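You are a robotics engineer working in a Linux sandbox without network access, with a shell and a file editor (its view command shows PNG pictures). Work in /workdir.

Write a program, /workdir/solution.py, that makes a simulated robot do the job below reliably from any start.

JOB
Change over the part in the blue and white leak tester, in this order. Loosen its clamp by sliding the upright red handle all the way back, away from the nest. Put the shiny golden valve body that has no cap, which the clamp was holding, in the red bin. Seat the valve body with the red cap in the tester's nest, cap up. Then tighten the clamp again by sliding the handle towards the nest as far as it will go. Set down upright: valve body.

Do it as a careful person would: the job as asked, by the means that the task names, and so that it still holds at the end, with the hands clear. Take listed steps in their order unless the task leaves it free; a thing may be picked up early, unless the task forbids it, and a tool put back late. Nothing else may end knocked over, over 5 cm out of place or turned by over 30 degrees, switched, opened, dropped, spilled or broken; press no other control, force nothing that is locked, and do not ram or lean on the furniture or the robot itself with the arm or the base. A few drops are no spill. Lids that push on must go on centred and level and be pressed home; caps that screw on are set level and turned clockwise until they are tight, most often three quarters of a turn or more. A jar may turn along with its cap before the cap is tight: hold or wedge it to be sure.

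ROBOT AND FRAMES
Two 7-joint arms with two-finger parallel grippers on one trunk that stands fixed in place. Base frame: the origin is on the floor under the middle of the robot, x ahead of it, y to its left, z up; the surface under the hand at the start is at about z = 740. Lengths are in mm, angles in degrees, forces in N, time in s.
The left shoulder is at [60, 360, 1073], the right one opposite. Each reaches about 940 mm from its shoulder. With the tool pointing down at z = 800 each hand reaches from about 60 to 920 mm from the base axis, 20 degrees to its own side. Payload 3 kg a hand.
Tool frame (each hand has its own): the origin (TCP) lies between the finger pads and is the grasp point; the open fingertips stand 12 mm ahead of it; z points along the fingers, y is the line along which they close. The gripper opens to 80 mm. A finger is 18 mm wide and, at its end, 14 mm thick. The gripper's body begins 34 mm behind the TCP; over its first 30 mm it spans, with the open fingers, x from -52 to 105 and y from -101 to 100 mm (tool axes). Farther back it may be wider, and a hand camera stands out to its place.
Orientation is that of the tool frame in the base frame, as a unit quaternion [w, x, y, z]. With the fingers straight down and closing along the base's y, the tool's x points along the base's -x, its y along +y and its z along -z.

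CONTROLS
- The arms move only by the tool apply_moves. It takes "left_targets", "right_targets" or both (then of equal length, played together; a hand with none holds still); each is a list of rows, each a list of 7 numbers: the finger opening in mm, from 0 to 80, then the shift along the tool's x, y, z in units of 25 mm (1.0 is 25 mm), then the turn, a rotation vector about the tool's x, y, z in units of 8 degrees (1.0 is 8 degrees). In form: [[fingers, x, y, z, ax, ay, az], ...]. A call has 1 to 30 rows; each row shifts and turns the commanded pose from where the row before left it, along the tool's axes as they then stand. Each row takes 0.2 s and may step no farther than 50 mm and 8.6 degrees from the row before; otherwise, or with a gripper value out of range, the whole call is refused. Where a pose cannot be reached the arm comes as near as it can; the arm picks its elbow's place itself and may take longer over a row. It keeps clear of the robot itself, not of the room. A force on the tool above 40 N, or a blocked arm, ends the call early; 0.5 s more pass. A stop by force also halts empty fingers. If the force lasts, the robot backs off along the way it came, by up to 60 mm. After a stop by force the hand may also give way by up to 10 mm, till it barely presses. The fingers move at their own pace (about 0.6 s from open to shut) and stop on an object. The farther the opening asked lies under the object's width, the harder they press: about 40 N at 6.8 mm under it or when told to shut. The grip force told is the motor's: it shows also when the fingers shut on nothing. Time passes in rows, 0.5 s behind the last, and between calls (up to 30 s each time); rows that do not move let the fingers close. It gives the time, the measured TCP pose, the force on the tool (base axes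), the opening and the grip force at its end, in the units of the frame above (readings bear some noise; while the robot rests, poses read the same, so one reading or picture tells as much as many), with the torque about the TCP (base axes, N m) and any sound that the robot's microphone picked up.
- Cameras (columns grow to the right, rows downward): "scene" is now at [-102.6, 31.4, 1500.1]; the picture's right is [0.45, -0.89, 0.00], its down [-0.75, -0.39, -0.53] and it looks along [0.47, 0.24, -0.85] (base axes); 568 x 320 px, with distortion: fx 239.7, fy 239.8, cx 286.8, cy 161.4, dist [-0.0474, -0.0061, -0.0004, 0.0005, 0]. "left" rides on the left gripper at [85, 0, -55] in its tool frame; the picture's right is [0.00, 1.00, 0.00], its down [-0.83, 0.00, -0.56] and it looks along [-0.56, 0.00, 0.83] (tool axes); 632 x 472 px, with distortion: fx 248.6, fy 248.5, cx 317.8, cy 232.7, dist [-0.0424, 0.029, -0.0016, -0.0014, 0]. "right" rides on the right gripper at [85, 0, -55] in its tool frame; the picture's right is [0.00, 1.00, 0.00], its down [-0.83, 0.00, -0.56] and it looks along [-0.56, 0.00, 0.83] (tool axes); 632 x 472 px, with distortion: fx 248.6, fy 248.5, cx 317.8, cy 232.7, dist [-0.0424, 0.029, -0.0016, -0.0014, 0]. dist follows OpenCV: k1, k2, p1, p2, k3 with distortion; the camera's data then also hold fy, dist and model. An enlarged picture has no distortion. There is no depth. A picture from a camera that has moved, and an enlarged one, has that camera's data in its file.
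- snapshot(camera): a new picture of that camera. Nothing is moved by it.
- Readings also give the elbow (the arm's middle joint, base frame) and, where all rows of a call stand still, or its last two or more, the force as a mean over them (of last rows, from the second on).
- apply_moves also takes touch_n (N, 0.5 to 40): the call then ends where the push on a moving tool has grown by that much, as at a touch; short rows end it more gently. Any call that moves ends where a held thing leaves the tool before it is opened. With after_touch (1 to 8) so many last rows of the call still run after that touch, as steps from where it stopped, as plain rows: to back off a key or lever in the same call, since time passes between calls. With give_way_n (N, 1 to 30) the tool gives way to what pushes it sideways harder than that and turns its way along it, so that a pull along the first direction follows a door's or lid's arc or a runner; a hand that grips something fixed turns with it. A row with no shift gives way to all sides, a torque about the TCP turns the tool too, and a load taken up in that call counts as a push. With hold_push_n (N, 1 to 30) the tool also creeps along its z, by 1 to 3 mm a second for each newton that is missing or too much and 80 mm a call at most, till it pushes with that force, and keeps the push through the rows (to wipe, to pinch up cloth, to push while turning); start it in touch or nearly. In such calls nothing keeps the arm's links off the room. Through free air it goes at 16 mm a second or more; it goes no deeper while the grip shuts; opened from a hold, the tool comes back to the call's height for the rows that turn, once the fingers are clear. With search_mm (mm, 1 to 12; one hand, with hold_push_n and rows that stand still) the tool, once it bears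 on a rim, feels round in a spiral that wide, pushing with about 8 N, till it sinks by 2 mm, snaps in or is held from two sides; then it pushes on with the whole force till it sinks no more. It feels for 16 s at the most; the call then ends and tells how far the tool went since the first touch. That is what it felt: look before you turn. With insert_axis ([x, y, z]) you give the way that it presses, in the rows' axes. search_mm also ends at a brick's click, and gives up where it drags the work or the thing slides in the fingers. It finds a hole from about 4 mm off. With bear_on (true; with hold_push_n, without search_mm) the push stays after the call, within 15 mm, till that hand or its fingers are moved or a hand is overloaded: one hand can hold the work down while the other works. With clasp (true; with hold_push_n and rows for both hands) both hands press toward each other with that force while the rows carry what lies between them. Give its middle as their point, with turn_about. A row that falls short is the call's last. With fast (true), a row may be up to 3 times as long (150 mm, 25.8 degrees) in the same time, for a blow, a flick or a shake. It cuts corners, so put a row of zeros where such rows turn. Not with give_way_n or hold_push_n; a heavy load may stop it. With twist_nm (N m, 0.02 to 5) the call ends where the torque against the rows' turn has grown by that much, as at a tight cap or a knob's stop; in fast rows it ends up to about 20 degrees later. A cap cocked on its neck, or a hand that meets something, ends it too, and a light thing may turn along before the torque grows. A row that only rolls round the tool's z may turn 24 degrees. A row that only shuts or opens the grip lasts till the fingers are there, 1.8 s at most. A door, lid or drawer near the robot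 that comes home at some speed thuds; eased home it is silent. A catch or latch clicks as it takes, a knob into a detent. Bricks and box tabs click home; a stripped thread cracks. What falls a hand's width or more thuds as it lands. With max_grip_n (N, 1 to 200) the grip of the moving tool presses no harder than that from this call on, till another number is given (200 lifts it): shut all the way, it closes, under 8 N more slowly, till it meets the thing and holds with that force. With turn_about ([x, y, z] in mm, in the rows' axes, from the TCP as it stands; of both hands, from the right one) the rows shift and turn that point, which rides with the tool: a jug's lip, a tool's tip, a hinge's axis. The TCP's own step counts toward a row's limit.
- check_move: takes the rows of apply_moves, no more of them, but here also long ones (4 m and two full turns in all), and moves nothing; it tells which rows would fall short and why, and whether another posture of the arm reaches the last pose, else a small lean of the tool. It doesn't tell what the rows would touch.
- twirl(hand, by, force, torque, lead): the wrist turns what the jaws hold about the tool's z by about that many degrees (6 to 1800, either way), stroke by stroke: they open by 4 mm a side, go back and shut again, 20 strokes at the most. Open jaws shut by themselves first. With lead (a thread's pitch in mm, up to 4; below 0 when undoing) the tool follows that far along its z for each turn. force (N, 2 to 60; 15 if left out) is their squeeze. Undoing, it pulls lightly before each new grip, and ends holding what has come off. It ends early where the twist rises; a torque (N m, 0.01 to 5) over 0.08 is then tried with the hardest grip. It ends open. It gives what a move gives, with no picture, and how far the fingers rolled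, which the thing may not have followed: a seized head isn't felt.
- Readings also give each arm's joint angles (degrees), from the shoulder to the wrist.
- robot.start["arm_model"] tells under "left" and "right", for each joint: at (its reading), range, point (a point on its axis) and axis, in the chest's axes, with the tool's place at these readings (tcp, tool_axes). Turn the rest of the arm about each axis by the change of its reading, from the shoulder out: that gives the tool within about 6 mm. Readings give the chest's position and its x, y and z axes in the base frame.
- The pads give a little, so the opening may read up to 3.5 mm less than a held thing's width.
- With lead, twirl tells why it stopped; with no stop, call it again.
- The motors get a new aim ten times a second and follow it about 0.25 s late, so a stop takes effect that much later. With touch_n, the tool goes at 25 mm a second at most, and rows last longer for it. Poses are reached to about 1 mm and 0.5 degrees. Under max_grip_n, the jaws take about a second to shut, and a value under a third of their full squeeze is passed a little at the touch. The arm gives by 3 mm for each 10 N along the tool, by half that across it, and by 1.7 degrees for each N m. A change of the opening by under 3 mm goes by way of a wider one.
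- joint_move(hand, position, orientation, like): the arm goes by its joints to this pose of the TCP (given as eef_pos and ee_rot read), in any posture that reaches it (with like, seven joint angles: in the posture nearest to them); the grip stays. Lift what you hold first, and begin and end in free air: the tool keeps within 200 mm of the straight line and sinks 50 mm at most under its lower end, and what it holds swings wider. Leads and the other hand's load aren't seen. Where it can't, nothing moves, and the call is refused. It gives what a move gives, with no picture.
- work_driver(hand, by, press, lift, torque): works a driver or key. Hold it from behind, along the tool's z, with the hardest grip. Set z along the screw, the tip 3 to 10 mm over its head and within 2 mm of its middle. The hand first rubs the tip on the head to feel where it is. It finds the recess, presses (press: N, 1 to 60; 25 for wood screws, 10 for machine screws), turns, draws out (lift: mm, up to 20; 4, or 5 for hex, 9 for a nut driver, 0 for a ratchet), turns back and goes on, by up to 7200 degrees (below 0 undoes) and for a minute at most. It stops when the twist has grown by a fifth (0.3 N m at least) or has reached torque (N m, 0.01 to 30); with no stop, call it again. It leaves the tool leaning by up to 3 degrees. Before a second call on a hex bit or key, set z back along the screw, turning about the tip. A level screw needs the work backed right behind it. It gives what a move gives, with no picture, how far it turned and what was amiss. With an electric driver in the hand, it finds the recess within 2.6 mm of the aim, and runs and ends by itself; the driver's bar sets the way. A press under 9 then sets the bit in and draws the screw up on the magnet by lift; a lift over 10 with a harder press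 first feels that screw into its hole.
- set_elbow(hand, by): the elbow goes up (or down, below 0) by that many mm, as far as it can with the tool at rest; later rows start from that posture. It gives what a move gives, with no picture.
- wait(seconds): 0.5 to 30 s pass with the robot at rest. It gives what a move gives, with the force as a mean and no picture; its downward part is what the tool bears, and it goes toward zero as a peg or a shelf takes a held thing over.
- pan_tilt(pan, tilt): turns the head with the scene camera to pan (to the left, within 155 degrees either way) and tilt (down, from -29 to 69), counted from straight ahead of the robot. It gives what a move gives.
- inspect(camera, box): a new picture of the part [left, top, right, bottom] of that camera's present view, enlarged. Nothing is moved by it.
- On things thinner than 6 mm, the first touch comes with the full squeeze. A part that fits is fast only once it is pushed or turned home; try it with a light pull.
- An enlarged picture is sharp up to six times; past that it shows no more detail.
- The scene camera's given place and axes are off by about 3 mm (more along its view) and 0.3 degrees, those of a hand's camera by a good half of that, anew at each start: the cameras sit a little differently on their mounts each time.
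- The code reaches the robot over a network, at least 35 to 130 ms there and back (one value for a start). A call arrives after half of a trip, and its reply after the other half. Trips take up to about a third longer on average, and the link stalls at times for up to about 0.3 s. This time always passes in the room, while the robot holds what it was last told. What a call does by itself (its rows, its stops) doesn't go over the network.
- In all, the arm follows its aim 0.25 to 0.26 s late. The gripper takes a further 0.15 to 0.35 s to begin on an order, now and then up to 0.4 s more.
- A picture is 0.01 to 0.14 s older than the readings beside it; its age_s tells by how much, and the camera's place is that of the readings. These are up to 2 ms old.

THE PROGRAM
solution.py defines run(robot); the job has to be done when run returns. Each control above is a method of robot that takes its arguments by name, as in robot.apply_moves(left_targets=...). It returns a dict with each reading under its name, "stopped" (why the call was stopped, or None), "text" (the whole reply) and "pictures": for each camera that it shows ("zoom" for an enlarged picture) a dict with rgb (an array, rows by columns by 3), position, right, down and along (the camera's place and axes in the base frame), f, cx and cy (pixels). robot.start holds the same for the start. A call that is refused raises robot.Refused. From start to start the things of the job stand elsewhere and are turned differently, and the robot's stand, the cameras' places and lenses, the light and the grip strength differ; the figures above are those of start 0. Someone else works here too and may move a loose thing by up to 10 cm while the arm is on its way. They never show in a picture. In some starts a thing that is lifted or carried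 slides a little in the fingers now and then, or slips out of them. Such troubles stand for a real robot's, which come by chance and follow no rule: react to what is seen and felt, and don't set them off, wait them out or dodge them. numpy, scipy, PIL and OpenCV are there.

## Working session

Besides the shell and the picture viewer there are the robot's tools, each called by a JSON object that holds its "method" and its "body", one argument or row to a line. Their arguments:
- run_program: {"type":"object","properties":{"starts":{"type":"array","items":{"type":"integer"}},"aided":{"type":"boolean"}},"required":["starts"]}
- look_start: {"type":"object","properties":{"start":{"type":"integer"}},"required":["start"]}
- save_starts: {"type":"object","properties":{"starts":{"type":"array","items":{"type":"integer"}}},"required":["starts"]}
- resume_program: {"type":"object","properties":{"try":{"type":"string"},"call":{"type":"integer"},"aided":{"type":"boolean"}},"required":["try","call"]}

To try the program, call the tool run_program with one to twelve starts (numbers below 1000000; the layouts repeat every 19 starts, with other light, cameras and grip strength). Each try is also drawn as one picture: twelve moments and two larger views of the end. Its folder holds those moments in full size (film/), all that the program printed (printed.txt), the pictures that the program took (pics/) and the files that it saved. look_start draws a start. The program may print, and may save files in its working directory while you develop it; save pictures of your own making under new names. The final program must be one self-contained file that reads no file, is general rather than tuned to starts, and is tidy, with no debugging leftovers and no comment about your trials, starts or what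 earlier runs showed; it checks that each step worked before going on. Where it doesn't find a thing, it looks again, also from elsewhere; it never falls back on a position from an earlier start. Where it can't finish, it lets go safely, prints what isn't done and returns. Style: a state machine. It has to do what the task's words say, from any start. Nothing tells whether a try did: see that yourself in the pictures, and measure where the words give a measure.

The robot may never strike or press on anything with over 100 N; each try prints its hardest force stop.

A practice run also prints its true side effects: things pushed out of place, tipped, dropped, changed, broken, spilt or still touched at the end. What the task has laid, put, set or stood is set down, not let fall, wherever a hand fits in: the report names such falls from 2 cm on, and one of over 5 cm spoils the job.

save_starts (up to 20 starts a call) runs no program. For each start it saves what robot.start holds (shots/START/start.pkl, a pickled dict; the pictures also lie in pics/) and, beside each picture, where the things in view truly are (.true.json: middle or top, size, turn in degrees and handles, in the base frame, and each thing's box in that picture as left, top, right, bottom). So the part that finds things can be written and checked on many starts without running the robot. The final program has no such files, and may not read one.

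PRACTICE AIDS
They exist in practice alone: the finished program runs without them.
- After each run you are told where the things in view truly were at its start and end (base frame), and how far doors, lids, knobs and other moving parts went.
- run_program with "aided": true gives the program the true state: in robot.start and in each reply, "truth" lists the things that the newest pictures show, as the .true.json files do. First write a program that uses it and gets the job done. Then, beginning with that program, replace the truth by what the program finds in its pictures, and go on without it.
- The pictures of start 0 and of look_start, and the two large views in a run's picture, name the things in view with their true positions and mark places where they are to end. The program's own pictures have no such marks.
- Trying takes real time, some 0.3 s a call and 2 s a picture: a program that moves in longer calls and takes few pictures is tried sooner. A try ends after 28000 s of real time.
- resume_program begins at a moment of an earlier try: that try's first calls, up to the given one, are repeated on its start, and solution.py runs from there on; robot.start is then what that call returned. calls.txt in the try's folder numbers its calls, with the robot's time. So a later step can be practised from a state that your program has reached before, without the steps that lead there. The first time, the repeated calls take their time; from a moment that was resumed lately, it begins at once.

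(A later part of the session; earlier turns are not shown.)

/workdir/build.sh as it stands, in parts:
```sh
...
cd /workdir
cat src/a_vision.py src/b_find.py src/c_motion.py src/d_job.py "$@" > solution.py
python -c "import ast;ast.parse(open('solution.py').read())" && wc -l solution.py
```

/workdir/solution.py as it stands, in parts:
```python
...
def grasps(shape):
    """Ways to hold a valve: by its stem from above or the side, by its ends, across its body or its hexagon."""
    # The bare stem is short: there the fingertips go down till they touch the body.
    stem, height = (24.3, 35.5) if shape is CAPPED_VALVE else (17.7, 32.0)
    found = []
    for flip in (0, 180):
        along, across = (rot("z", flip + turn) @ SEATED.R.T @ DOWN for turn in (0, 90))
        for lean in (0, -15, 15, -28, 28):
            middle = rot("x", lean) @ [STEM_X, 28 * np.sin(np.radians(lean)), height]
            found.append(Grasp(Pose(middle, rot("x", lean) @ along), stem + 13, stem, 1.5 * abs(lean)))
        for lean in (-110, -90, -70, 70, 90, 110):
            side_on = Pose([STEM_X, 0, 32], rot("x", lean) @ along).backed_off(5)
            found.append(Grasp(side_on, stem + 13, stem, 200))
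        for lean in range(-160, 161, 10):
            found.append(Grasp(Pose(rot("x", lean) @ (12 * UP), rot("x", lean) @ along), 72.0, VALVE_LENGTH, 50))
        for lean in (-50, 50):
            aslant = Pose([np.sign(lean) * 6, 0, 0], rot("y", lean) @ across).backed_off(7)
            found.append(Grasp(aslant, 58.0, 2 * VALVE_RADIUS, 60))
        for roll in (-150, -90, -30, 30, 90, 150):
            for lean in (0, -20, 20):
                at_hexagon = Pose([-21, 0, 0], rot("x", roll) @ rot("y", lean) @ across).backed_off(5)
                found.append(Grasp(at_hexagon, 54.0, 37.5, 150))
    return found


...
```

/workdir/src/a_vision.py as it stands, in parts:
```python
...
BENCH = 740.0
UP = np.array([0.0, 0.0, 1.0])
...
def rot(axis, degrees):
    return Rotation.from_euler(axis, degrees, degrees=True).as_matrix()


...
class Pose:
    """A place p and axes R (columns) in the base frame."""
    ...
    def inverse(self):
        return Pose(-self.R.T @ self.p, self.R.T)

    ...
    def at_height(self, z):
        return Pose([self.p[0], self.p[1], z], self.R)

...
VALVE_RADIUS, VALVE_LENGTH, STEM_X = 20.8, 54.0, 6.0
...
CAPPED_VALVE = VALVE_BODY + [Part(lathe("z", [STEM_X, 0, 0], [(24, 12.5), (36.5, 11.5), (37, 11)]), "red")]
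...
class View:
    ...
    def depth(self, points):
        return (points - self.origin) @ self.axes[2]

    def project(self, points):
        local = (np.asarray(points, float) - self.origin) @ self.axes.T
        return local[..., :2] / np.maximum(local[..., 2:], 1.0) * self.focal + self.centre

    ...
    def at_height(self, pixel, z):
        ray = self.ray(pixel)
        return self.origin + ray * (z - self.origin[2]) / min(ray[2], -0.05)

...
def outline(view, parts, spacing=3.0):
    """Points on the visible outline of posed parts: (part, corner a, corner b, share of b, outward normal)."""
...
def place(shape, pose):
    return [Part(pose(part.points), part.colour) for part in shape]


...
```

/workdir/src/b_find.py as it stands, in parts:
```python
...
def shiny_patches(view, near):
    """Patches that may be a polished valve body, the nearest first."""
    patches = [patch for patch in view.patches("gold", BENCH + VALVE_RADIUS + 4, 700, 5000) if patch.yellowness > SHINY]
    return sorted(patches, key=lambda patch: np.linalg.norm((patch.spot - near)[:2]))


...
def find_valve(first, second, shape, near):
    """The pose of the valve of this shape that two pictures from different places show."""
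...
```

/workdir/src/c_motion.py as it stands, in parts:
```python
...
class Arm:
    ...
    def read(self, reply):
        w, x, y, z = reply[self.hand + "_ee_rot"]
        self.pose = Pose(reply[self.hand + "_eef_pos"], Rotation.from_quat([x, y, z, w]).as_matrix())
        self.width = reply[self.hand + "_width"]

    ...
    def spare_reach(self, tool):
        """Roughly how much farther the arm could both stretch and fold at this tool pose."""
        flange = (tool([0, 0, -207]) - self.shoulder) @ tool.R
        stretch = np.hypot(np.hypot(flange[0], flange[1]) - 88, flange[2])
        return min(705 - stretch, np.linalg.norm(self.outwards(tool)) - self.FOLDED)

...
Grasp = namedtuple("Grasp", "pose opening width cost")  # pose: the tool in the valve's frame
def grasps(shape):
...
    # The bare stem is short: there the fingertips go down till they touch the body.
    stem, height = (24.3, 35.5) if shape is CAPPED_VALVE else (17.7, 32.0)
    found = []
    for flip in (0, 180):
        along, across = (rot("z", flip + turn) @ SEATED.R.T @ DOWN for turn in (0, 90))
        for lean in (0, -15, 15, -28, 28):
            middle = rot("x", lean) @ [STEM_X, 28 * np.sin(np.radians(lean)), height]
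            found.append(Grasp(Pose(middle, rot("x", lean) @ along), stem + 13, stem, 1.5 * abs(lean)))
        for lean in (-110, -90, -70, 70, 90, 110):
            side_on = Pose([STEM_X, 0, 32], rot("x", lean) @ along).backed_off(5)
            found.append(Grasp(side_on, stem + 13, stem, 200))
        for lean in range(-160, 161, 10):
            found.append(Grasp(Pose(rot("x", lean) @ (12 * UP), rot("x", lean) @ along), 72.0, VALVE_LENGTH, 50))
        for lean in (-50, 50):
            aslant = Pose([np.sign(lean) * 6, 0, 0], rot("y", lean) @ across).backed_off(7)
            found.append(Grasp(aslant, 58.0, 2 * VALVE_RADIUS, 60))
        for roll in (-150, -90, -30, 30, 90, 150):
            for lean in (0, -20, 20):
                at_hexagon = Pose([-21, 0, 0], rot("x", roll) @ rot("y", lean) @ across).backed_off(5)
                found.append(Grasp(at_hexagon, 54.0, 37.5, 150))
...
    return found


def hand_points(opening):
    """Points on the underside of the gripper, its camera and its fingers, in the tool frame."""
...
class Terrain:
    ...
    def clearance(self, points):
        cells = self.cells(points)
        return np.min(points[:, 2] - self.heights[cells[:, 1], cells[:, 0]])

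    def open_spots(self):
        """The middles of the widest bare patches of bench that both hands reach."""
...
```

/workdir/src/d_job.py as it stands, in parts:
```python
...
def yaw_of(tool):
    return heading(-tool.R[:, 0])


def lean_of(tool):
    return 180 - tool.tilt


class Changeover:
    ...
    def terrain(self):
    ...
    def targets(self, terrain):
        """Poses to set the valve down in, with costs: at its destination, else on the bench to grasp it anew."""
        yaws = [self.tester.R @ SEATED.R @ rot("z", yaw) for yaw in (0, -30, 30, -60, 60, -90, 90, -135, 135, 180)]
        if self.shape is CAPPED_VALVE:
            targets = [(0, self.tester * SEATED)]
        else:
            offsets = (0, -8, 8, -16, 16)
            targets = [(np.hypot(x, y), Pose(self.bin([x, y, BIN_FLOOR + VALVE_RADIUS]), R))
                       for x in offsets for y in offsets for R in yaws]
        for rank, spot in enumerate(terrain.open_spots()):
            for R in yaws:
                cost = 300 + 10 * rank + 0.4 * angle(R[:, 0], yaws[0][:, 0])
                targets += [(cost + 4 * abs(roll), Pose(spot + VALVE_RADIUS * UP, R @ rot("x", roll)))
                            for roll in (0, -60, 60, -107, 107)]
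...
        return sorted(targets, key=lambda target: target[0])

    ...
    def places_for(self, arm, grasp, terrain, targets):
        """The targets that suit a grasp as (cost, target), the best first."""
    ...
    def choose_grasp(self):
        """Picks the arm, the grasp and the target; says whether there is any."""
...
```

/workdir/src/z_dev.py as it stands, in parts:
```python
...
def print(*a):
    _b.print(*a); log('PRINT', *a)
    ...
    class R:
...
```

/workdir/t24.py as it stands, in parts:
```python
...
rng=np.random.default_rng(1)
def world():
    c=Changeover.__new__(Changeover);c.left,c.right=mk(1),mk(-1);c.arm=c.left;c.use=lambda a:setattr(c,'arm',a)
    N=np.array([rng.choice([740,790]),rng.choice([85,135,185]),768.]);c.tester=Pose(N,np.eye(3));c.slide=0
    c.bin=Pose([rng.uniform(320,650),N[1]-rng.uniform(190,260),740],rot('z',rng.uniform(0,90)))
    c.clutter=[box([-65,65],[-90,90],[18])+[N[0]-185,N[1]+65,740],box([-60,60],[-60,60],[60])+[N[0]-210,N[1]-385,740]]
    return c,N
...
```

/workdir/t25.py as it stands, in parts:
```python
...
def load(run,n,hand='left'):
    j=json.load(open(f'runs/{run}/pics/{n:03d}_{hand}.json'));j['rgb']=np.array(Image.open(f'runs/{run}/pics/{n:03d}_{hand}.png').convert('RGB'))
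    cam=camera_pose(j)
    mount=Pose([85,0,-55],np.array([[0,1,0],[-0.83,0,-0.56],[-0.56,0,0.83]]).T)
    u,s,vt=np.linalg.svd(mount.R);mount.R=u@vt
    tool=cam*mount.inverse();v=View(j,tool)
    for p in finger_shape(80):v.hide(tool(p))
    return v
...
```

{"method": "run_program", "body": {
  "starts": [33,34,35,38],
  "aided": true
}}

```text
start 33: the program ran to its end; ended at 155 s after 125 calls; force stops 0; side effects: capped body was dropped, not set down; picture: runs/021_start33/film.png
truly, at the start (base frame, mm): tester clamp middle [740.0, 45.0, 811.0], slid to 27.0 (shut 0.0, open 35.0); cracked valve body middle [740.0, 135.0, 795.0], turned -90.0 degrees; scrap bin middle [524.0, -37.0, 770.0], turned 9.0 degrees; capped valve body middle [400.0, 80.0, 767.0], turned -90.0 degrees; leak tester nest top [740.0, 135.0, 768.0], turned -90.0 degrees; press ram middle [800.0, -190.0, 966.0], slid to 0.0 (shut 0.0, open 42.0); rework bin middle [530.0, -250.0, 770.0], turned -88.0 degrees; press lever middle [812.0, -240.0, 1095.0], turned to -0.0 degrees (shut 0.0, open 100.0); marking punch middle [800.0, -190.0, 867.0], slid to -0.0 (shut 0.0, open 5.0); finished parts tray middle [555.0, 200.0, 750.0], turned -90.0 degrees; air valve lever middle [850.0, 124.0, 924.0], turned to 0.0 degrees (shut 0.0, open 90.0); brass valve blank middle [595.0, 400.0, 771.0], turned -88.0 degrees; red dust cap middle [400.0, 74.0, 791.0], turned -90.0 degrees; sponge middle [530.0, -430.0, 756.0]; test button middle [850.0, 30.0, 897.0], slid to -0.0 (shut 0.0, open 4.0); brass valve blank middle [525.0, 470.0, 771.0], turned -96.0 degrees
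truly, at the end (base frame, mm): tester clamp middle [740.0, 18.0, 811.0], slid to -0.0 (shut 0.0, open 35.0); cracked valve body middle [525.0, -37.0, 771.0], turned -89.0 degrees; scrap bin middle [524.0, -37.0, 770.0], turned 9.0 degrees; capped valve body middle [644.0, 77.0, 767.0], turned -99.0 degrees; leak tester nest top [740.0, 135.0, 768.0], turned -90.0 degrees; air valve lever middle [850.0, 124.0, 924.0], turned to 0.0 degrees (shut 0.0, open 90.0); test button middle [850.0, 30.0, 897.0], slid to -0.0 (shut 0.0, open 4.0); red dust cap middle [646.0, 53.0, 761.0], turned 81.0 degrees; finished parts tray middle [547.0, 201.0, 750.0], turned -94.0 degrees; press ram middle [800.0, -190.0, 966.0], slid to 0.0 (shut 0.0, open 42.0); small spray bottle trigger middle [295.0, -670.0, 920.0], turned to -0.0 degrees (shut 0.0, open 20.0); marking punch middle [800.0, -190.0, 867.0], slid to -0.0 (shut 0.0, open 5.0); thread plug gauge middle [890.0, 300.0, 753.0], turned -82.0 degrees; small spray bottle middle [300.0, -640.0, 852.0], turned 80.0 degrees; brass valve blank middle [595.0, 400.0, 771.0], turned -88.0 degrees; press lever middle [812.0, -240.0, 1095.0], turned to -0.0 degrees (shut 0.0, open 100.0)
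truly, parts that move: tester clamp slides from 0 (shut) to 35 (open) mm: 27 at the start, -0 to 27.8 on the way, -0 at the end; press ram slides from 0 (shut) to 42 (open) mm: 0 at the start, 0 to 0 on the way, 0 at the end; press lever turns from 0 (shut) to 100 (open) degrees: -0 at the start, -0 to -0 on the way, -0 at the end; marking punch slides from 0 (shut) to 5 (open) mm: -0 at the start, -0 to -0 on the way, -0 at the end; air valve lever turns from 0 (shut) to 90 (open) degrees: 0 at the start, 0 to 0 on the way, 0 at the end; test button slides from 0 (shut) to 4 (open) mm: -0 at the start, -0 to -0 on the way, -0 at the end; bench scale tare button slides from 0 (shut) to 2 (open) mm: -0 at the start, -0 to -0 on the way, -0 at the end; brush switch turns from -30 (shut) to 30 (open) degrees: -30 at the start, -30 to -30 on the way, -30 at the end
INJECTED DROP capped [700. 128. 877.]
CARRY: the held thing left the tool
PLAN: there is no room to grasp the valve body
PLAN: there is no room to grasp the valve body
PLAN: there is no room to grasp the valve body
PLAN: there is no room to grasp the valve body
PLAN: there is no room to grasp the valve body
Not done: seat the capped valve body in the nest; tighten the clamp

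start 34: the program ran to its end; ended at 268 s after 185 calls; force stops 0; side effects: none; picture: runs/021_start34/film.png
truly, at the start (base frame, mm): tester clamp middle [740.0, 95.0, 811.0], slid to 27.0 (shut 0.0, open 35.0); cracked valve body middle [740.0, 185.0, 795.0], turned -90.0 degrees; scrap bin middle [326.0, -8.0, 770.0], turned 98.0 degrees; capped valve body middle [400.0, 130.0, 767.0], turned -90.0 degrees; leak tester nest top [740.0, 185.0, 768.0], turned -90.0 degrees; press lever middle [812.0, -190.0, 1095.0], turned to -0.0 degrees (shut 0.0, open 100.0); finished parts tray middle [555.0, 250.0, 750.0], turned -90.0 degrees; red dust cap middle [400.0, 124.0, 791.0], turned -90.0 degrees; press ram middle [800.0, -140.0, 966.0], slid to 0.0 (shut 0.0, open 42.0); brass valve blank middle [595.0, 450.0, 771.0], turned -88.0 degrees; rework bin middle [530.0, -200.0, 770.0], turned -88.0 degrees; brass valve blank middle [525.0, 520.0, 771.0], turned -96.0 degrees; marking punch middle [800.0, -140.0, 867.0], slid to -0.0 (shut 0.0, open 5.0); blank tray middle [560.0, 520.0, 750.0], turned -90.0 degrees; sponge middle [530.0, -380.0, 756.0]; air valve lever middle [850.0, 174.0, 924.0], turned to 0.0 degrees (shut 0.0, open 90.0)
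truly, at the end (base frame, mm): tester clamp middle [740.0, 100.0, 811.0], slid to 32.5 (shut 0.0, open 35.0); cracked valve body middle [325.0, -9.0, 771.0], turned -89.0 degrees; scrap bin middle [326.0, -8.0, 770.0], turned 98.0 degrees; capped valve body middle [739.0, 188.0, 795.0], turned -90.0 degrees; leak tester nest top [740.0, 185.0, 768.0], turned -90.0 degrees; red dust cap middle [739.0, 182.0, 819.0], turned -90.0 degrees; air valve lever middle [850.0, 174.0, 924.0], turned to 0.0 degrees (shut 0.0, open 90.0); test button middle [850.0, 80.0, 897.0], slid to -0.0 (shut 0.0, open 4.0); finished parts tray middle [555.0, 250.0, 750.0], turned -90.0 degrees; small spray bottle trigger middle [295.0, -620.0, 920.0], turned to -0.0 degrees (shut 0.0, open 20.0); press ram middle [800.0, -140.0, 966.0], slid to 0.0 (shut 0.0, open 42.0); marking punch middle [800.0, -140.0, 867.0], slid to -0.0 (shut 0.0, open 5.0); small spray bottle middle [300.0, -590.0, 852.0], turned 80.0 degrees; thread plug gauge middle [890.0, 350.0, 753.0], turned -82.0 degrees; brass valve blank middle [595.0, 450.0, 771.0], turned -88.0 degrees; bench scale tare button middle [739.0, 475.0, 759.0], slid to -0.0 (shut 0.0, open 2.0)
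truly, parts that move: tester clamp slides from 0 (shut) to 35 (open) mm: 27 at the start, -0 to 32.5 on the way, 32.5 at the end; press lever turns from 0 (shut) to 100 (open) degrees: -0 at the start, -0 to -0 on the way, -0 at the end; press ram slides from 0 (shut) to 42 (open) mm: 0 at the start, 0 to 0 on the way, 0 at the end; marking punch slides from 0 (shut) to 5 (open) mm: -0 at the start, -0 to -0 on the way, -0 at the end; air valve lever turns from 0 (shut) to 90 (open) degrees: 0 at the start, 0 to 0 on the way, 0 at the end; small spray bottle trigger turns from 0 (shut) to 20 (open) degrees: -0 at the start, -0 to -0 on the way, -0 at the end; test button slides from 0 (shut) to 4 (open) mm: -0 at the start, -0 to -0 on the way, -0 at the end; bench scale tare button slides from 0 (shut) to 2 (open) mm: -0 at the start, -0 to -0 on the way, -0 at the end
INJECTED DROP capped [426. 129. 876.]
CARRY: the held thing left the tool
The changeover is done.

start 35: the program ran to its end; ended at 151 s after 117 calls; force stops 0; side effects: capped body was dropped, not set down; picture: runs/021_start35/film.png
truly, at the start (base frame, mm): tester clamp middle [790.0, -5.0, 811.0], slid to 27.0 (shut 0.0, open 35.0); cracked valve body middle [790.0, 85.0, 795.0], turned -90.0 degrees; scrap bin middle [376.0, -178.0, 770.0], turned -171.0 degrees; capped valve body middle [450.0, 30.0, 767.0], turned -90.0 degrees; leak tester nest top [790.0, 85.0, 768.0], turned -90.0 degrees; finished parts tray middle [605.0, 150.0, 750.0], turned -90.0 degrees; red dust cap middle [450.0, 24.0, 791.0], turned -90.0 degrees; brass valve blank middle [645.0, 350.0, 771.0], turned -88.0 degrees; brass valve blank middle [575.0, 420.0, 771.0], turned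 -96.0 degrees; rework bin middle [580.0, -300.0, 770.0], turned -88.0 degrees; press lever middle [862.0, -290.0, 1095.0], turned to -0.0 degrees (shut 0.0, open 100.0); press ram middle [850.0, -240.0, 966.0], slid to 0.0 (shut 0.0, open 42.0); blank tray middle [610.0, 420.0, 750.0], turned -90.0 degrees; brass valve blank middle [575.0, 490.0, 771.0], turned -86.0 degrees; air valve lever middle [900.0, 74.0, 924.0], turned to 0.0 degrees (shut 0.0, open 90.0); brass valve blank middle [645.0, 490.0, 771.0], turned 93.0 degrees
truly, at the end (base frame, mm): tester clamp middle [790.0, -32.0, 811.0], slid to -0.0 (shut 0.0, open 35.0); cracked valve body middle [375.0, -177.0, 771.0], turned -88.0 degrees; scrap bin middle [376.0, -178.0, 770.0], turned -171.0 degrees; capped valve body middle [696.0, 135.0, 767.0], turned -96.0 degrees; leak tester nest top [790.0, 85.0, 768.0], turned -90.0 degrees; air valve lever middle [900.0, 74.0, 924.0], turned to 0.0 degrees (shut 0.0, open 90.0); red dust cap middle [672.0, 140.0, 773.0], turned 77.0 degrees; finished parts tray middle [600.0, 151.0, 750.0], turned -91.0 degrees; thread plug gauge middle [940.0, 250.0, 753.0], turned -82.0 degrees; brass valve blank middle [645.0, 350.0, 771.0], turned -88.0 degrees; bench scale tare button middle [789.0, 375.0, 759.0], slid to -0.0 (shut 0.0, open 2.0); small spray bottle trigger middle [345.0, -720.0, 920.0], turned to -0.0 degrees (shut 0.0, open 20.0); small spray bottle middle [350.0, -690.0, 852.0], turned 80.0 degrees; blank tray middle [610.0, 420.0, 750.0], turned -90.0 degrees; bench scale middle [875.0, 430.0, 749.0], turned -90.0 degrees; brass valve blank middle [575.0, 420.0, 771.0], turned -96.0 degrees
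truly, parts that move: tester clamp slides from 0 (shut) to 35 (open) mm: 27 at the start, -0 to 27 on the way, -0 at the end; press lever turns from 0 (shut) to 100 (open) degrees: -0 at the start, -0 to -0 on the way, -0 at the end; press ram slides from 0 (shut) to 42 (open) mm: 0 at the start, 0 to 0 on the way, 0 at the end; air valve lever turns from 0 (shut) to 90 (open) degrees: 0 at the start, 0 to 0 on the way, 0 at the end; small spray bottle trigger turns from 0 (shut) to 20 (open) degrees: -0 at the start, -0 to -0 on the way, -0 at the end; test button slides from 0 (shut) to 4 (open) mm: -0 at the start, -0 to -0 on the way, -0 at the end; marking punch slides from 0 (shut) to 5 (open) mm: -0 at the start, -0 to -0 on the way, -0 at the end; bench scale tare button slides from 0 (shut) to 2 (open) mm: -0 at the start, -0 to -0 on the way, -0 at the end
INJECTED DROP capped [750.  76. 878.]
CARRY: the held thing left the tool
PLAN: there is no room to grasp the valve body
PLAN: there is no room to grasp the valve body
PLAN: there is no room to grasp the valve body
PLAN: there is no room to grasp the valve body
PLAN: there is no room to grasp the valve body
Not done: seat the capped valve body in the nest; tighten the clamp

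start 38: the program ran to its end; ended at 150 s after 118 calls; force stops 0; side effects: capped body was dropped, not set down; capped valve body was let fall 7 cm into its place; picture: runs/021_start38/film.png
truly, at the start (base frame, mm): tester clamp middle [790.0, 95.0, 811.0], slid to 27.0 (shut 0.0, open 35.0); cracked valve body middle [790.0, 185.0, 795.0], turned -90.0 degrees; scrap bin middle [522.0, -14.0, 770.0], turned 132.0 degrees; capped valve body middle [450.0, 130.0, 767.0], turned -90.0 degrees; leak tester nest top [790.0, 185.0, 768.0], turned -90.0 degrees; press lever middle [862.0, -190.0, 1095.0], turned to -0.0 degrees (shut 0.0, open 100.0); press ram middle [850.0, -140.0, 966.0], slid to 0.0 (shut 0.0, open 42.0); marking punch middle [850.0, -140.0, 867.0], slid to -0.0 (shut 0.0, open 5.0); rework bin middle [580.0, -200.0, 770.0], turned -88.0 degrees; finished parts tray middle [605.0, 250.0, 750.0], turned -90.0 degrees; brass valve blank middle [645.0, 450.0, 771.0], turned -88.0 degrees; red dust cap middle [450.0, 124.0, 791.0], turned -90.0 degrees; brass valve blank middle [575.0, 520.0, 771.0], turned -96.0 degrees; sponge middle [580.0, -380.0, 756.0]; blank tray middle [610.0, 520.0, 750.0], turned -90.0 degrees; brush switch middle [797.0, -380.0, 780.0], turned to -30.0 degrees (shut -30.0, open 30.0)
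truly, at the end (base frame, mm): tester clamp middle [790.0, 68.0, 811.0], slid to -0.0 (shut 0.0, open 35.0); cracked valve body middle [521.0, -14.0, 771.0], turned -89.0 degrees; scrap bin middle [522.0, -14.0, 770.0], turned 132.0 degrees; capped valve body middle [446.0, 92.0, 767.0], turned -26.0 degrees; leak tester nest top [790.0, 185.0, 768.0], turned -90.0 degrees; red dust cap middle [447.0, 68.0, 761.0], turned 66.0 degrees; small spray bottle trigger middle [345.0, -620.0, 920.0], turned to -0.0 degrees (shut 0.0, open 20.0); finished parts tray middle [605.0, 250.0, 750.0], turned -90.0 degrees; small spray bottle middle [350.0, -590.0, 852.0], turned 80.0 degrees; rework bin middle [580.0, -200.0, 770.0], turned -88.0 degrees; test button middle [900.0, 80.0, 897.0], slid to -0.0 (shut 0.0, open 4.0); air valve lever middle [900.0, 174.0, 924.0], turned to 0.0 degrees (shut 0.0, open 90.0); brass valve blank middle [645.0, 450.0, 771.0], turned -88.0 degrees; oil jug middle [670.0, -565.0, 812.0], turned 10.0 degrees; sponge middle [580.0, -380.0, 756.0]; press ram middle [850.0, -140.0, 966.0], slid to 0.0 (shut 0.0, open 42.0)
truly, parts that move: tester clamp slides from 0 (shut) to 35 (open) mm: 27 at the start, -0 to 27.3 on the way, -0 at the end; press lever turns from 0 (shut) to 100 (open) degrees: -0 at the start, -0 to -0 on the way, -0 at the end; press ram slides from 0 (shut) to 42 (open) mm: 0 at the start, 0 to 0 on the way, 0 at the end; marking punch slides from 0 (shut) to 5 (open) mm: -0 at the start, -0 to -0 on the way, -0 at the end; brush switch turns from -30 (shut) to 30 (open) degrees: -30 at the start, -30 to -30 on the way, -30 at the end; small spray bottle trigger turns from 0 (shut) to 20 (open) degrees: -0 at the start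, -0 to -0 on the way, -0 at the end; test button slides from 0 (shut) to 4 (open) mm: -0 at the start, -0 to -0 on the way, -0 at the end; air valve lever turns from 0 (shut) to 90 (open) degrees: 0 at the start, 0 to 0 on the way, 0 at the end
INJECTED DROP capped [452. 125. 886.]
CARRY: the held thing left the tool
PLAN: there is no room to grasp the valve body
PLAN: there is no room to grasp the valve body
PLAN: there is no room to grasp the valve body
PLAN: there is no room to grasp the valve body
PLAN: there is no room to grasp the valve body
Not done: seat the capped valve body in the nest; tighten the clamp
```

```bash
cd /workdir && python - <<'EOF'
import re
p='src/c_motion.py';s=open(p).read()
old=s[s.index('        for roll in (-150, -90, -30, 30, 90, 150):'):s.index('    return found\n\n\ndef hand_points')]
new=old+'''        for end, width, rolls in ((-1, 37.5, (-90, -30, 30)), (1, 2 * VALVE_RADIUS, (-30, 0, 30))):
            for roll in rolls:
                end_on = Pose([end * 22, 0, 0], rot("x", roll) @ rot("y", end * 90) @ across)
                found.append(Grasp(end_on, width + 16, width, 150))
'''
s=s.replace(old,new)
s=s.replace('"""Ways to hold a valve: by its stem from above or the side, by its ends, across its body or its hexagon."""','"""Ways to hold a valve: by its stem from above or the side, by both ends, across its body or one end."""')
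open(p,'w').write(s)
p='src/d_job.py';s=open(p).read()
old='''                            for roll in (0, -60, 60, -107, 107)]
'''
new=old+'''            # A valve that stands on end can best be laid down once its stem points at the robot.
            for on_end in (rot("y", -90), rot("z", 180) @ rot("y", 90)):
                targets += [(900 + 10 * rank + abs(yaw), Pose(spot + VALVE_LENGTH / 2 * UP, rot("z", yaw) @ on_end))
                            for yaw in (0, -30, 30)]
'''
assert old in s
s=s.replace(old,new);open(p,'w').write(s)
EOF
for w in end bench; do python t24.py 60 $w; done
```

```text
end 28 / 48 17s
[((False, ''), 16), ((True, '37/89 41/0 17/0'), 9), ((True, '37/89 41/0 24/0'), 8), ((True, '41/89 41/0 24/0'), 4), ((False, '37/89 37/89 37/89 37/89 37/89 37/89'), 3), ((True, '41/0 24/0'), 3), ((True, '41/89 41/0 17/0'), 3), ((False, '37/89 41/89 41/89 41/89 41/89 41/89'), 1)]
[([-316, -109, -7], -112, 37, []), ([-271, 1, -7], -84, 112, []), ([-338, 5, -7], -122, -37, ['37/89', '37/89', '37/89', '37/89', '37/89', '37/89']), ([-83, -35, -7], -67, 60, []), ([-78, -118, -7], -82, 60, ['37/89', '41/89', '41/89', '41/89', '41/89', '41/89']), ([-185, -42, -7], -83, -112, []), ([-240, -15, -7], -33, -60, []), ([-365, -139, -7], -103, -112, [])]
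bench 43 / 50 21s
[((True, '17/0'), 9), ((False, ''), 7), ((True, '24/0 24/0'), 6), ((True, '54/59 17/0'), 6), ((True, '24/0'), 6), ((True, '54/106 54/59 24/0'), 5), ((True, '54/0 17/0'), 3), ((True, '54/59 24/0 24/0'), 2)]
[([-315, -132, -7], -63, 37, []), ([-116, -69, -7], -46, -112, []), ([-268, -47, -7], -163, 112, []), ([-306, -157, -7], -59, 112, []), ([-92, -128, -7], -108, -37, []), ([-224, -95, -7], -87, -60, []), ([-286, -3, -7], -140, 112, [])]
```

```bash
cd /workdir && for s in 33 35 38; do echo == $s; grep -n "INJECTED" -A16 runs/021_start$s/log.txt | grep "INJ\|EXAM\|FIND" | cut -c1-200; done; grep -n "" runs/021_start33/calls.txt | sed -n 58,72p;  grep -n "" runs/021_start35/calls.txt | sed -n 56,70p; grep -n "" runs/021_start38/calls.txt | sed -n 54,70p
```

```text
== 33
120:  83.6 PRINT INJECTED DROP capped [700. 128. 877.]
127-  85.9 FIND valve ([699.2 134.1 842.1] yaw -88.2 tilt 0.2)
134-  90.7     EXAMINED None true [[644.00, 77.00, 767.00], -99.00, 90]
== 35
128:  91.8 PRINT INJECTED DROP capped [750.  76. 878.]
135-  94.3 FIND valve ([749.4  82.4 843.8] yaw -90.4 tilt 0.0)
142-  99.1     EXAMINED ([702.2 132.7 775.3] yaw 58.4 tilt 91.3) true [[696.00, 135.00, 767.00], -96.00, 90]
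== 38
130:  91.3 PRINT INJECTED DROP capped [452. 125. 886.]
137-  93.8 FIND valve ([450.3 130.9 847.9] yaw -91.6 tilt 0.0)
144-  98.4     EXAMINED ([448.9  96.8 763.9] yaw -25.2 tilt 88.1) true [[446.00, 92.00, 767.00], -26.00, 90]
58:58 78.1 s apply_moves
59:59 78.1 s snapshot
60:60 82.3 s apply_moves
61:61 83.6 s apply_moves
62:62 84.5 s apply_moves
63:63 85.9 s apply_moves
64:64 88.6 s apply_moves
65:65 88.7 s snapshot
66:66 90.7 s apply_moves
67:67 90.8 s snapshot
68:68 93.6 s apply_moves
69:69 93.7 s snapshot
70:70 96.0 s apply_moves
71:71 96.0 s snapshot
72:72 98.1 s apply_moves
56:56 80.2 s apply_moves
57:57 80.2 s snapshot
58:58 81.3 s apply_moves
59:59 83.2 s apply_moves
60:60 84.4 s apply_moves
61:61 84.4 s snapshot
62:62 86.5 s apply_moves
63:63 86.5 s snapshot
64:64 90.2 s apply_moves
65:65 91.8 s apply_moves
66:66 93.0 s apply_moves
67:67 94.3 s apply_moves
68:68 97.1 s apply_moves
69:69 97.1 s snapshot
70:70 99.1 s apply_moves
54:54 78.6 s apply_moves
55:55 78.7 s snapshot
56:56 79.3 s check_move
57:57 81.7 s apply_moves
58:58 81.8 s snapshot
59:59 82.8 s apply_moves
60:60 84.8 s apply_moves
61:61 86.0 s apply_moves
62:62 86.0 s snapshot
63:63 88.1 s apply_moves
64:64 88.2 s snapshot
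65:65 89.6 s apply_moves
66:66 91.3 s apply_moves
67:67 92.5 s apply_moves
68:68 93.8 s apply_moves
69:69 96.3 s apply_moves
70:70 96.3 s snapshot
```

```bash
cd /workdir && grep -n "EXAM" runs/021_start3[358]/log.txt | cut -c1-200; cat > t27.py <<'EOF'
from t25 import *
def crop(v,p,parts=(),h=50,s=3):
    im=v.rgb[:,:,::-1].clip(0,255).astype(np.uint8).copy()
    im=cv2.resize(im,None,fx=s,fy=s,interpolation=cv2.INTER_CUBIC)
    for i,a,b,sh,n in outline(v,parts):
        P=v.project(parts[i].points);sp=P[a]*(1-sh)+P[b]*sh
        for q in sp:cv2.circle(im,tuple(int(t) for t in ((q+0.5)*s-0.5).round()),1,(0,255,0),-1)
    c=v.project(np.array(p,float))*s
    return cv2.getRectSubPix(im,(2*h*s,2*h*s),tuple(map(float,c)))[::-1,::-1]
if __name__=='__main__':
  rows=[]
  for run,ns,p in (('021_start33',(65,67),[650,76,767]),('021_start35',(69,71),[702,134,767]),('021_start38',(70,72),[449,98,767])):
    vs=[load(run,n) for n in ns]
    pose=find_valve(*vs,CAPPED_VALVE,np.array(p,float))
    print(run,pose and (pose.p.round(1),pose.R.T.round(2)),[ (q.spot.round(),round(float(q.yellowness),2)) for v in vs for q in shiny_patches(v,np.array(p))[:2]])
    rows.append(np.hstack([crop(v,p) for v in vs]+[crop(v,p,place(CAPPED_VALVE,pose) if pose else ()) for v in vs]))
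  cv2.imwrite('v/a.png',np.vstack(rows))
EOF
python t27.py
```

```text
runs/021_start33/log.txt:37:  31.5     EXAMINED ([741.4 134.8 786.5] yaw -90.2 tilt 2.2) true [[740.00, 135.00, 795.00], -90.00, 0]
runs/021_start33/log.txt:85:  62.1     EXAMINED ([524.8 -37.5 765.4] yaw -89.3 tilt 0.6) true [[525.00, -37.00, 771.00], -89.00, 0]
runs/021_start33/log.txt:98:  69.9     EXAMINED ([401.1  79.6 759.7] yaw -89.7 tilt 0.6) true [[400.00, 80.00, 767.00], -90.00, 0]
runs/021_start33/log.txt:134:  90.7     EXAMINED None true [[644.00, 77.00, 767.00], -99.00, 90]
runs/021_start33/log.txt:144:  98.1     EXAMINED None true [[644.00, 77.00, 767.00], -99.00, 90]
runs/021_start33/log.txt:156: 105.8     EXAMINED ([644.9  83.3 765.7] yaw -2.8 tilt 89.5) true [[644.00, 77.00, 767.00], -99.00, 90]
runs/021_start33/log.txt:175: 115.5     EXAMINED ([643.8  83.2 766.4] yaw -6.1 tilt 89.4) true [[644.00, 77.00, 767.00], -99.00, 90]
runs/021_start33/log.txt:194: 125.2     EXAMINED ([644.1  83.2 766.1] yaw -4.6 tilt 89.5) true [[644.00, 77.00, 767.00], -99.00, 90]
runs/021_start33/log.txt:213: 134.8     EXAMINED ([644.   83.2 765.9] yaw -21.0 tilt 88.6) true [[644.00, 77.00, 767.00], -99.00, 90]
runs/021_start33/log.txt:232: 144.3     EXAMINED ([643.8  83.3 766.3] yaw 2.4 tilt 89.9) true [[644.00, 77.00, 767.00], -99.00, 90]
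runs/021_start33/log.txt:251: 153.9     EXAMINED ([643.6  83.4 766.9] yaw 1.7 tilt 89.8) true [[644.00, 77.00, 767.00], -99.00, 90]
runs/021_start35/log.txt:37:  30.3     EXAMINED ([790.9  82.8 786.5] yaw -94.4 tilt 3.2) true [[790.00, 85.00, 795.00], -90.00, 0]
runs/021_start35/log.txt:92:  68.9     EXAMINED ([ 375.9 -177.8  764. ] yaw -88.9 tilt 1.8) true [[375.00, -177.00, 771.00], -88.00, 0]
runs/021_start35/log.txt:105:  77.1     EXAMINED ([450.9  29.3 759. ] yaw -90.3 tilt 0.3) true [[450.00, 30.00, 767.00], -90.00, 0]
runs/021_start35/log.txt:142:  99.1     EXAMINED ([702.2 132.7 775.3] yaw 58.4 tilt 91.3) true [[696.00, 135.00, 767.00], -96.00, 90]
runs/021_start35/log.txt:161: 109.1     EXAMINED ([702.9 133.4 768.5] yaw 130.4 tilt 87.4) true [[696.00, 135.00, 767.00], -96.00, 90]
runs/021_start35/log.txt:180: 119.2     EXAMINED ([703.1 133.3 768.7] yaw 126.8 tilt 87.7) true [[696.00, 135.00, 767.00], -96.00, 90]
runs/021_start35/log.txt:199: 129.4     EXAMINED ([702.9 133.2 769.1] yaw 123.7 tilt 87.9) true [[696.00, 135.00, 767.00], -96.00, 90]
runs/021_start35/log.txt:218: 139.7     EXAMINED ([703.1 133.  768.2] yaw 127.4 tilt 87.6) true [[696.00, 135.00, 767.00], -96.00, 90]
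runs/021_start35/log.txt:237: 149.8     EXAMINED ([703.  133.  768.7] yaw 123.9 tilt 87.6) true [[696.00, 135.00, 767.00], -96.00, 90]
runs/021_start38/log.txt:37:  32.8     EXAMINED ([792.2 184.3 784.8] yaw -90.5 tilt 2.6) true [[790.00, 185.00, 795.00], -90.00, 0]
runs/021_start38/log.txt:93:  70.9     EXAMINED ([521.9 -14.2 764.4] yaw -89.4 tilt 2.3) true [[521.00, -14.00, 771.00], -89.00, 0]
runs/021_start38/log.txt:107:  78.6     EXAMINED ([451.3 129.4 759. ] yaw -90.1 tilt 0.8) true [[450.00, 130.00, 767.00], -90.00, 0]
runs/021_start38/log.txt:144:  98.4     EXAMINED ([448.9  96.8 763.9] yaw -25.2 tilt 88.1) true [[446.00, 92.00, 767.00], -26.00, 90]
runs/021_start38/log.txt:163: 108.4     EXAMINED ([448.5  97.  764.4] yaw -35.7 tilt 87.7) true [[446.00, 92.00, 767.00], -26.00, 90]
runs/021_start38/log.txt:182: 118.2     EXAMINED ([448.4  97.1 764.5] yaw -37.9 tilt 87.9) true [[446.00, 92.00, 767.00], -26.00, 90]
runs/021_start38/log.txt:201: 128.1     EXAMINED ([448.9  96.9 764. ] yaw -39.5 tilt 87.0) true [[446.00, 92.00, 767.00], -26.00, 90]
runs/021_start38/log.txt:220: 138.0     EXAMINED ([448.2  96.9 764.1] yaw -47.4 tilt 87.3) true [[446.00, 92.00, 767.00], -26.00, 90]
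runs/021_start38/log.txt:239: 147.9     EXAMINED ([448.1  97.3 764.7] yaw -34.9 tilt 88.2) true [[446.00, 92.00, 767.00], -26.00, 90]Traceback (most recent call last):
  File "/workdir/t27.py", line 13, in <module>
    vs=[load(run,n) for n in ns]
        ~~~~^^^^^^^
  File "/workdir/t25.py", line 5, in load
    j=json.load(open(f'runs/{run}/pics/{n:03d}_{hand}.json'));j['rgb']=np.array(Image.open(f'runs/{run}/pics/{n:03d}_{hand}.png').convert('RGB'))
                ~~~~^^^^^^^^^^^^^^^^^^^^^^^^^^^^^^^^^^^^^^^^
FileNotFoundError: [Errno 2] No such file or directory: 'runs/021_start33/pics/065_left.json'
```

View /workdir/v/a.png

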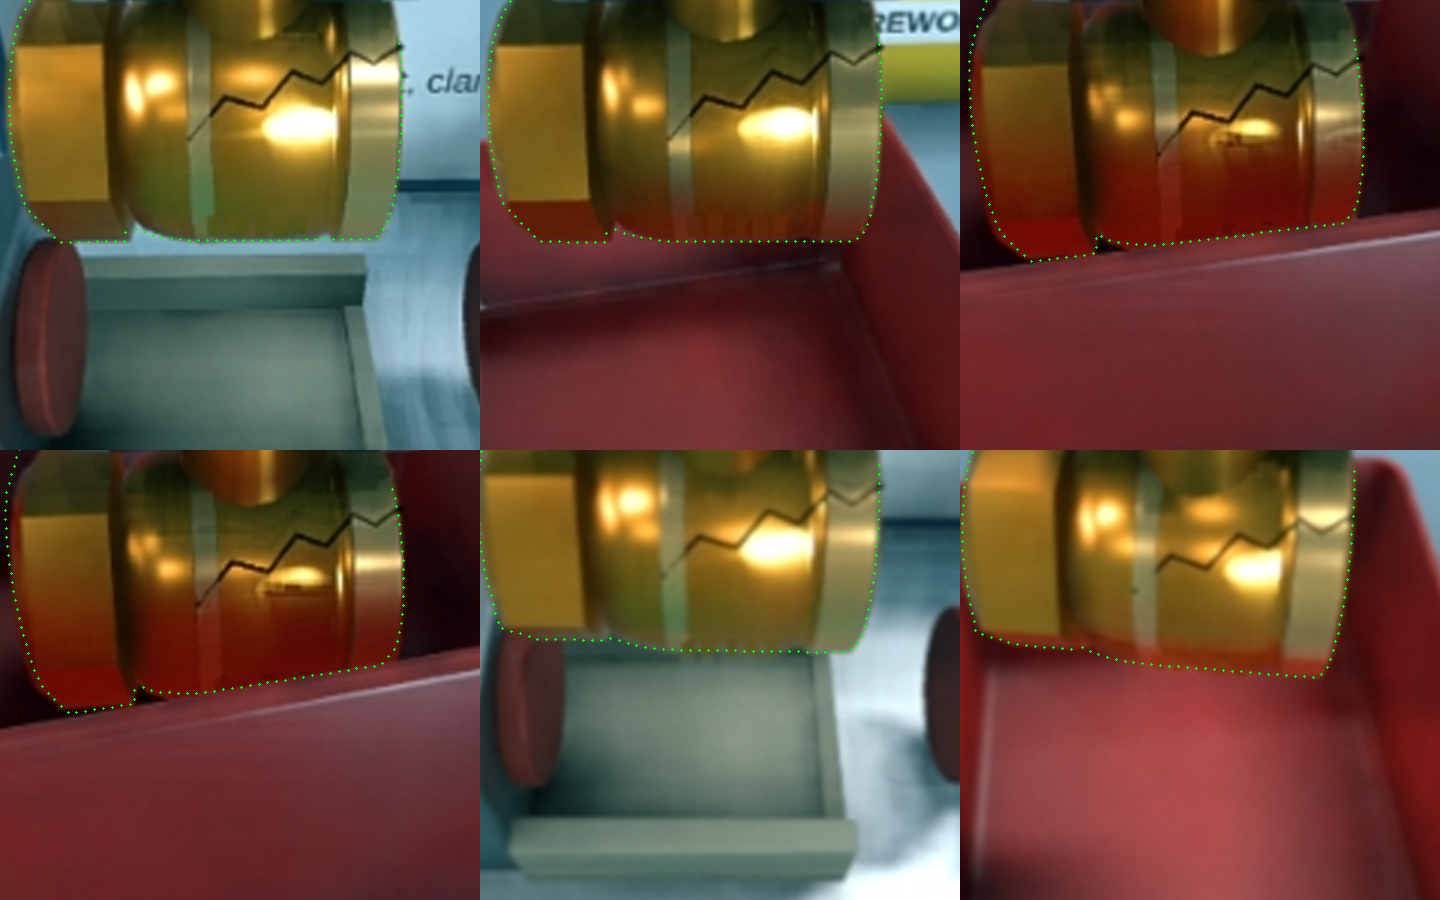

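```bash
cd /workdir && python - <<'EOF'
from t25 import *
for s in (33,35,38):
    run=f'021_start{s}'
    ns=[int(f[-13:-10]) for f in sorted(glob.glob(f'runs/{run}/pics/*_left.json'))]
    print(s,[(n,tuple(int(t) for t in load(run,n).tool.p)) for n in ns if 55<n<82])
EOF
```

```text
33 [(58, (520, 61, 1078)), (60, (322, 83, 933)), (62, (452, 82, 932)), (66, (402, 74, 822)), (70, (401, 74, 796)), (72, (401, 75, 879)), (80, (569, 133, 932))]
35 [(56, (296, -177, 930)), (58, (425, -177, 930)), (61, (519, 60, 1079)), (63, (368, 31, 929)), (65, (498, 32, 929)), (69, (450, 22, 819)), (74, (450, 23, 795)), (76, (451, 23, 879))]
38 [(58, (444, -12, 929)), (60, (574, -12, 926)), (62, (518, 58, 1083)), (65, (370, 128, 932)), (67, (497, 130, 933)), (71, (447, 121, 820)), (75, (452, 123, 799)), (78, (452, 124, 887))]
```

```bash
cd /workdir && python - <<'EOF'
from t25 import *
for s in (33,35,38):
    run=f'021_start{s}'
    ns=[int(f[-13:-10]) for f in sorted(glob.glob(f'runs/{run}/pics/*_left.json'))]
    print(s,[(n,tuple(int(t) for t in load(run,n).tool.p)) for n in ns if 78<n<104])
EOF
```

```text
33 [(80, (569, 133, 932)), (82, (701, 134, 930)), (84, (520, 59, 1081)), (87, (442, -41, 931)), (89, (572, -38, 932)), (92, (411, -111, 1083)), (94, (545, 73, 930)), (96, (674, 73, 930)), (99, (518, 58, 1080)), (101, (518, 58, 1080))]
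35 [(84, (619, 81, 929)), (86, (749, 82, 930)), (88, (520, 59, 1080)), (91, (520, 59, 1080)), (94, (622, 133, 932)), (97, (750, 132, 931)), (99, (521, 58, 1079)), (101, (521, 58, 1079))]
38 [(85, (371, 131, 931)), (87, (501, 131, 930)), (90, (521, 59, 1079)), (92, (521, 59, 1079)), (96, (369, 95, 932)), (98, (498, 94, 929)), (100, (518, 59, 1081)), (103, (518, 59, 1081))]
```

```bash
cd /workdir && sed -i "s/(('021_start33',(65,67),\[650,76,767\]),('021_start35',(69,71),\[702,134,767\]),('021_start38',(70,72),\[449,98,767\]))/(('021_start33',(80,82),[644,83,767]),('021_start33',(94,96),[644,83,767]),('021_start35',(84,86),[702,134,767]),('021_start38',(85,87),[449,98,767]))/" t27.py && python t27.py
```

```text
021_start33 (array([647.5,  81. , 764. ]), array([[ 0.01,  0.  , -1.  ],
       [ 1.  ,  0.08,  0.01],
       [ 0.08, -1.  ,  0.  ]])) [(array([650.,  79., 765.]), 0.52), (array([526., -44., 765.]), 0.8), (array([644.,  80., 765.]), 0.51)]
021_start33 (array([647.9,  81.5, 763.9]), array([[ 0.11, -0.01, -0.99],
       [ 0.99,  0.03,  0.11],
       [ 0.03, -1.  ,  0.01]])) [(array([649.,  80., 765.]), 0.55), (array([526., -48., 765.]), 0.69), (array([648.,  81., 765.]), 0.52)]
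021_start35 (array([699.8, 132.1, 778.2]), array([[ 0.04,  0.06, -1.  ],
       [-0.26, -0.96, -0.07],
       [-0.96,  0.27, -0.03]])) [(array([711., 134., 765.]), 0.56), (array([699., 139., 765.]), 0.52)]
021_start38 (array([449.6,  96.4, 765. ]), array([[ 0.08, -0.04, -1.  ],
       [ 1.  , -0.04,  0.08],
       [-0.04, -1.  ,  0.03]])) [(array([452.,  95., 765.]), 0.51), (array([518., -22., 765.]), 0.86), (array([449.,  93., 765.]), 0.53), (array([522., -20., 765.]), 0.8)]
```

View /workdir/v/a.png

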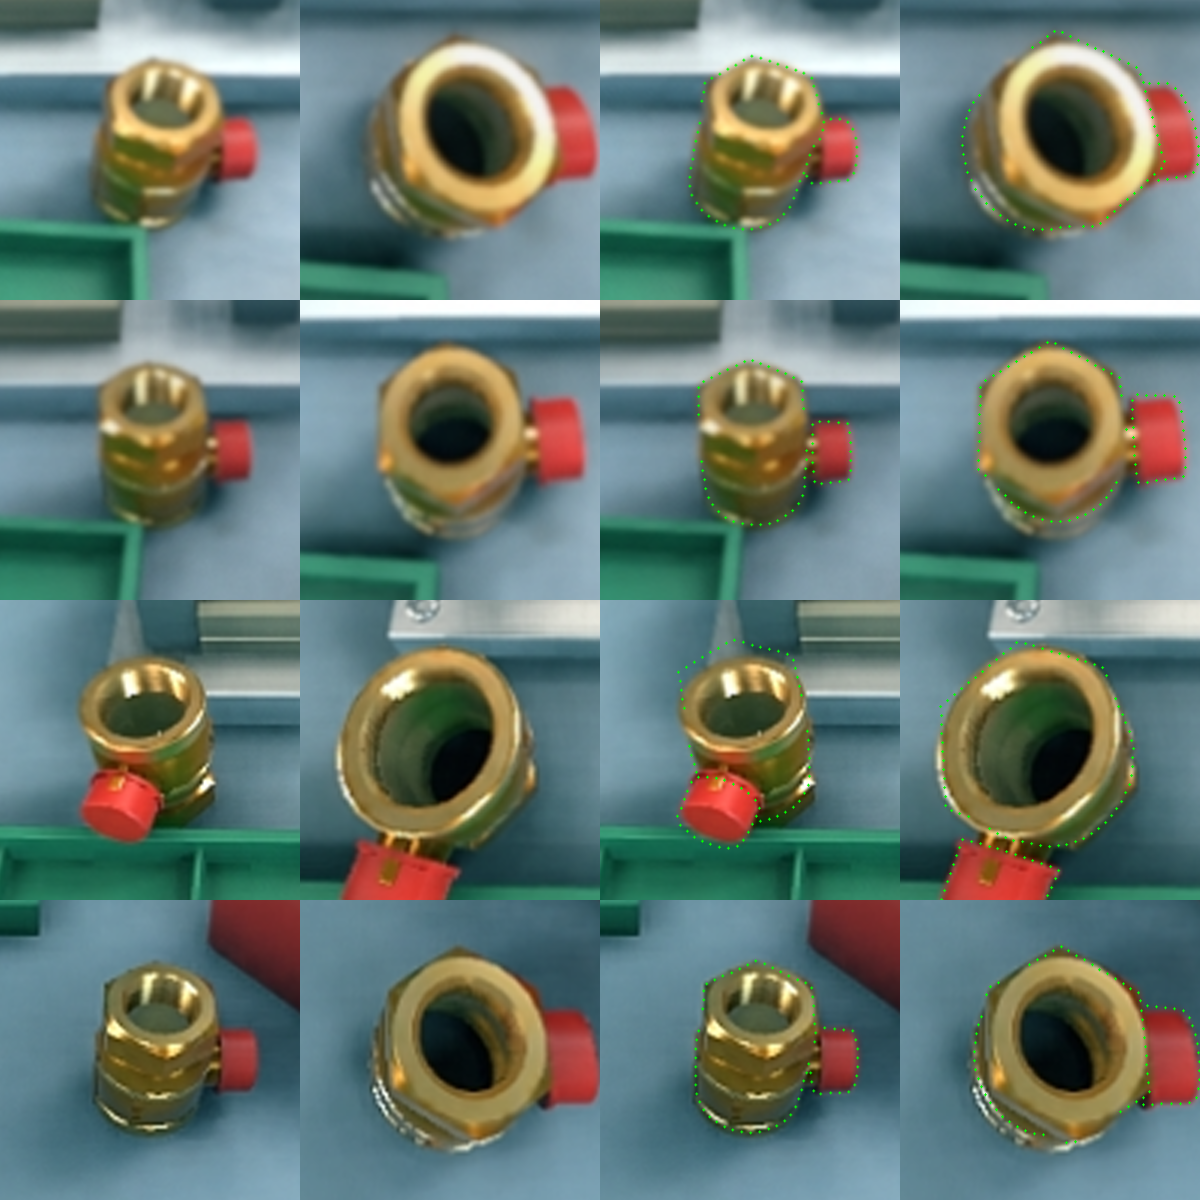

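```bash
cd /workdir && cat > t28.py <<'EOF'
from t25 import *
import re
def pct(view,z=BENCH+25):
    mask=(view.maps['gold']*view.free>0.5).astype(np.uint8);mask=cv2.morphologyEx(mask,cv2.MORPH_CLOSE,np.ones((3,3),np.uint8))
    n,l,st,ce=cv2.connectedComponentsWithStats(mask);out=[]
    for k in range(1,n):
        ray,spot=view.ray(ce[k]),view.at_height(ce[k],z);area=st[k,4]*(view.depth(spot)/view.focal[0])**2*(ray@view.axes[2])
        if st[k,4]>=25 and 700<=area<=5000:out.append((spot,np.percentile(view.yellowness[l==k],[50,75,90]),area))
    return out
blank=[];val=[]
for run in sorted(glob.glob('runs/01[6-9]_*')+glob.glob('runs/02*')):
    run=run[5:]
    for f in sorted(glob.glob(f'runs/{run}/pics/*_left.json')):
        n=int(f[-13:-10]);j=json.load(open(f))
        if j['position'][2]<965:continue
        for spot,p,a in pct(load(run,n)):
            if 500<spot[0]<680 and 320<spot[1]<700:blank.append(p)
            elif 300<spot[0]<830 and -10<spot[1]<220:val.append(p)
blank,val=np.array(blank),np.array(val)
print(len(blank),len(val))
for q in (50,95,99,100):print('blank',q,np.percentile(blank,q,0).round(2))
for q in (0,1,5,50):print('valve',q,np.percentile(val,q,0).round(2))
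EOF
python t28.py
cat > t29.py <<'EOF'
import sys;sys.argv=['',0,'end']
exec(open('t24.py').read())
for k in range(14):
    c,N=world();c.shape=CAPPED_VALVE
    while 1:
        p=np.array([N[0]-rng.uniform(76,380),N[1]+rng.uniform(-170,30),767])
        if abs(c.bin.inverse()(p)[:2]).max()>88:break
    c.valve=Pose(p,rot('z',rng.uniform(0,360))@rot('y',rng.choice([90,-90])))
    t=c.terrain();tg=c.targets(t);ok=c.choose_grasp()
    print((p-N).round(),ok,ok and (c.grasp.width,c.target.p,round(c.target.tilt)),[s[:2] for s in t.open_spots()])
    if not ok:
      for g in grasps(c.shape):
        tool=c.valve*g.pose
        if lean_of(tool)<=52 and abs(yaw_of(tool))<100:print('    ',g.width,'yaw %.0f lean %.0f reach %.0f clear %.0f'%(yaw_of(tool),lean_of(tool),max(a.spare_reach(tool) for a in (c.left,c.right)),t.clearance(tool(hand_points(g.opening)))),[len(c.places_for(a,g,t,tg)) for a in (c.left,c.right)])
EOF
python t29.py
```

```text
2107 2048
blank 50 [0.39 0.45 0.55]
blank 95 [0.42 0.56 0.62]
blank 99 [0.5  0.61 0.64]
blank 100 [0.56 0.64 0.68]
valve 0 [0.42 0.47 0.5 ]
valve 1 [0.44 0.5  0.63]
valve 5 [0.51 0.62 0.82]
valve 50 [0.78 1.04 1.17]Traceback (most recent call last):
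  File "/workdir/t29.py", line 2, in <module>
    exec(open('t24.py').read())
    ~~~~^^^^^^^^^^^^^^^^^^^^^^^
  File "<string>", line 34, in <module>
NameError: name 'where' is not defined
```

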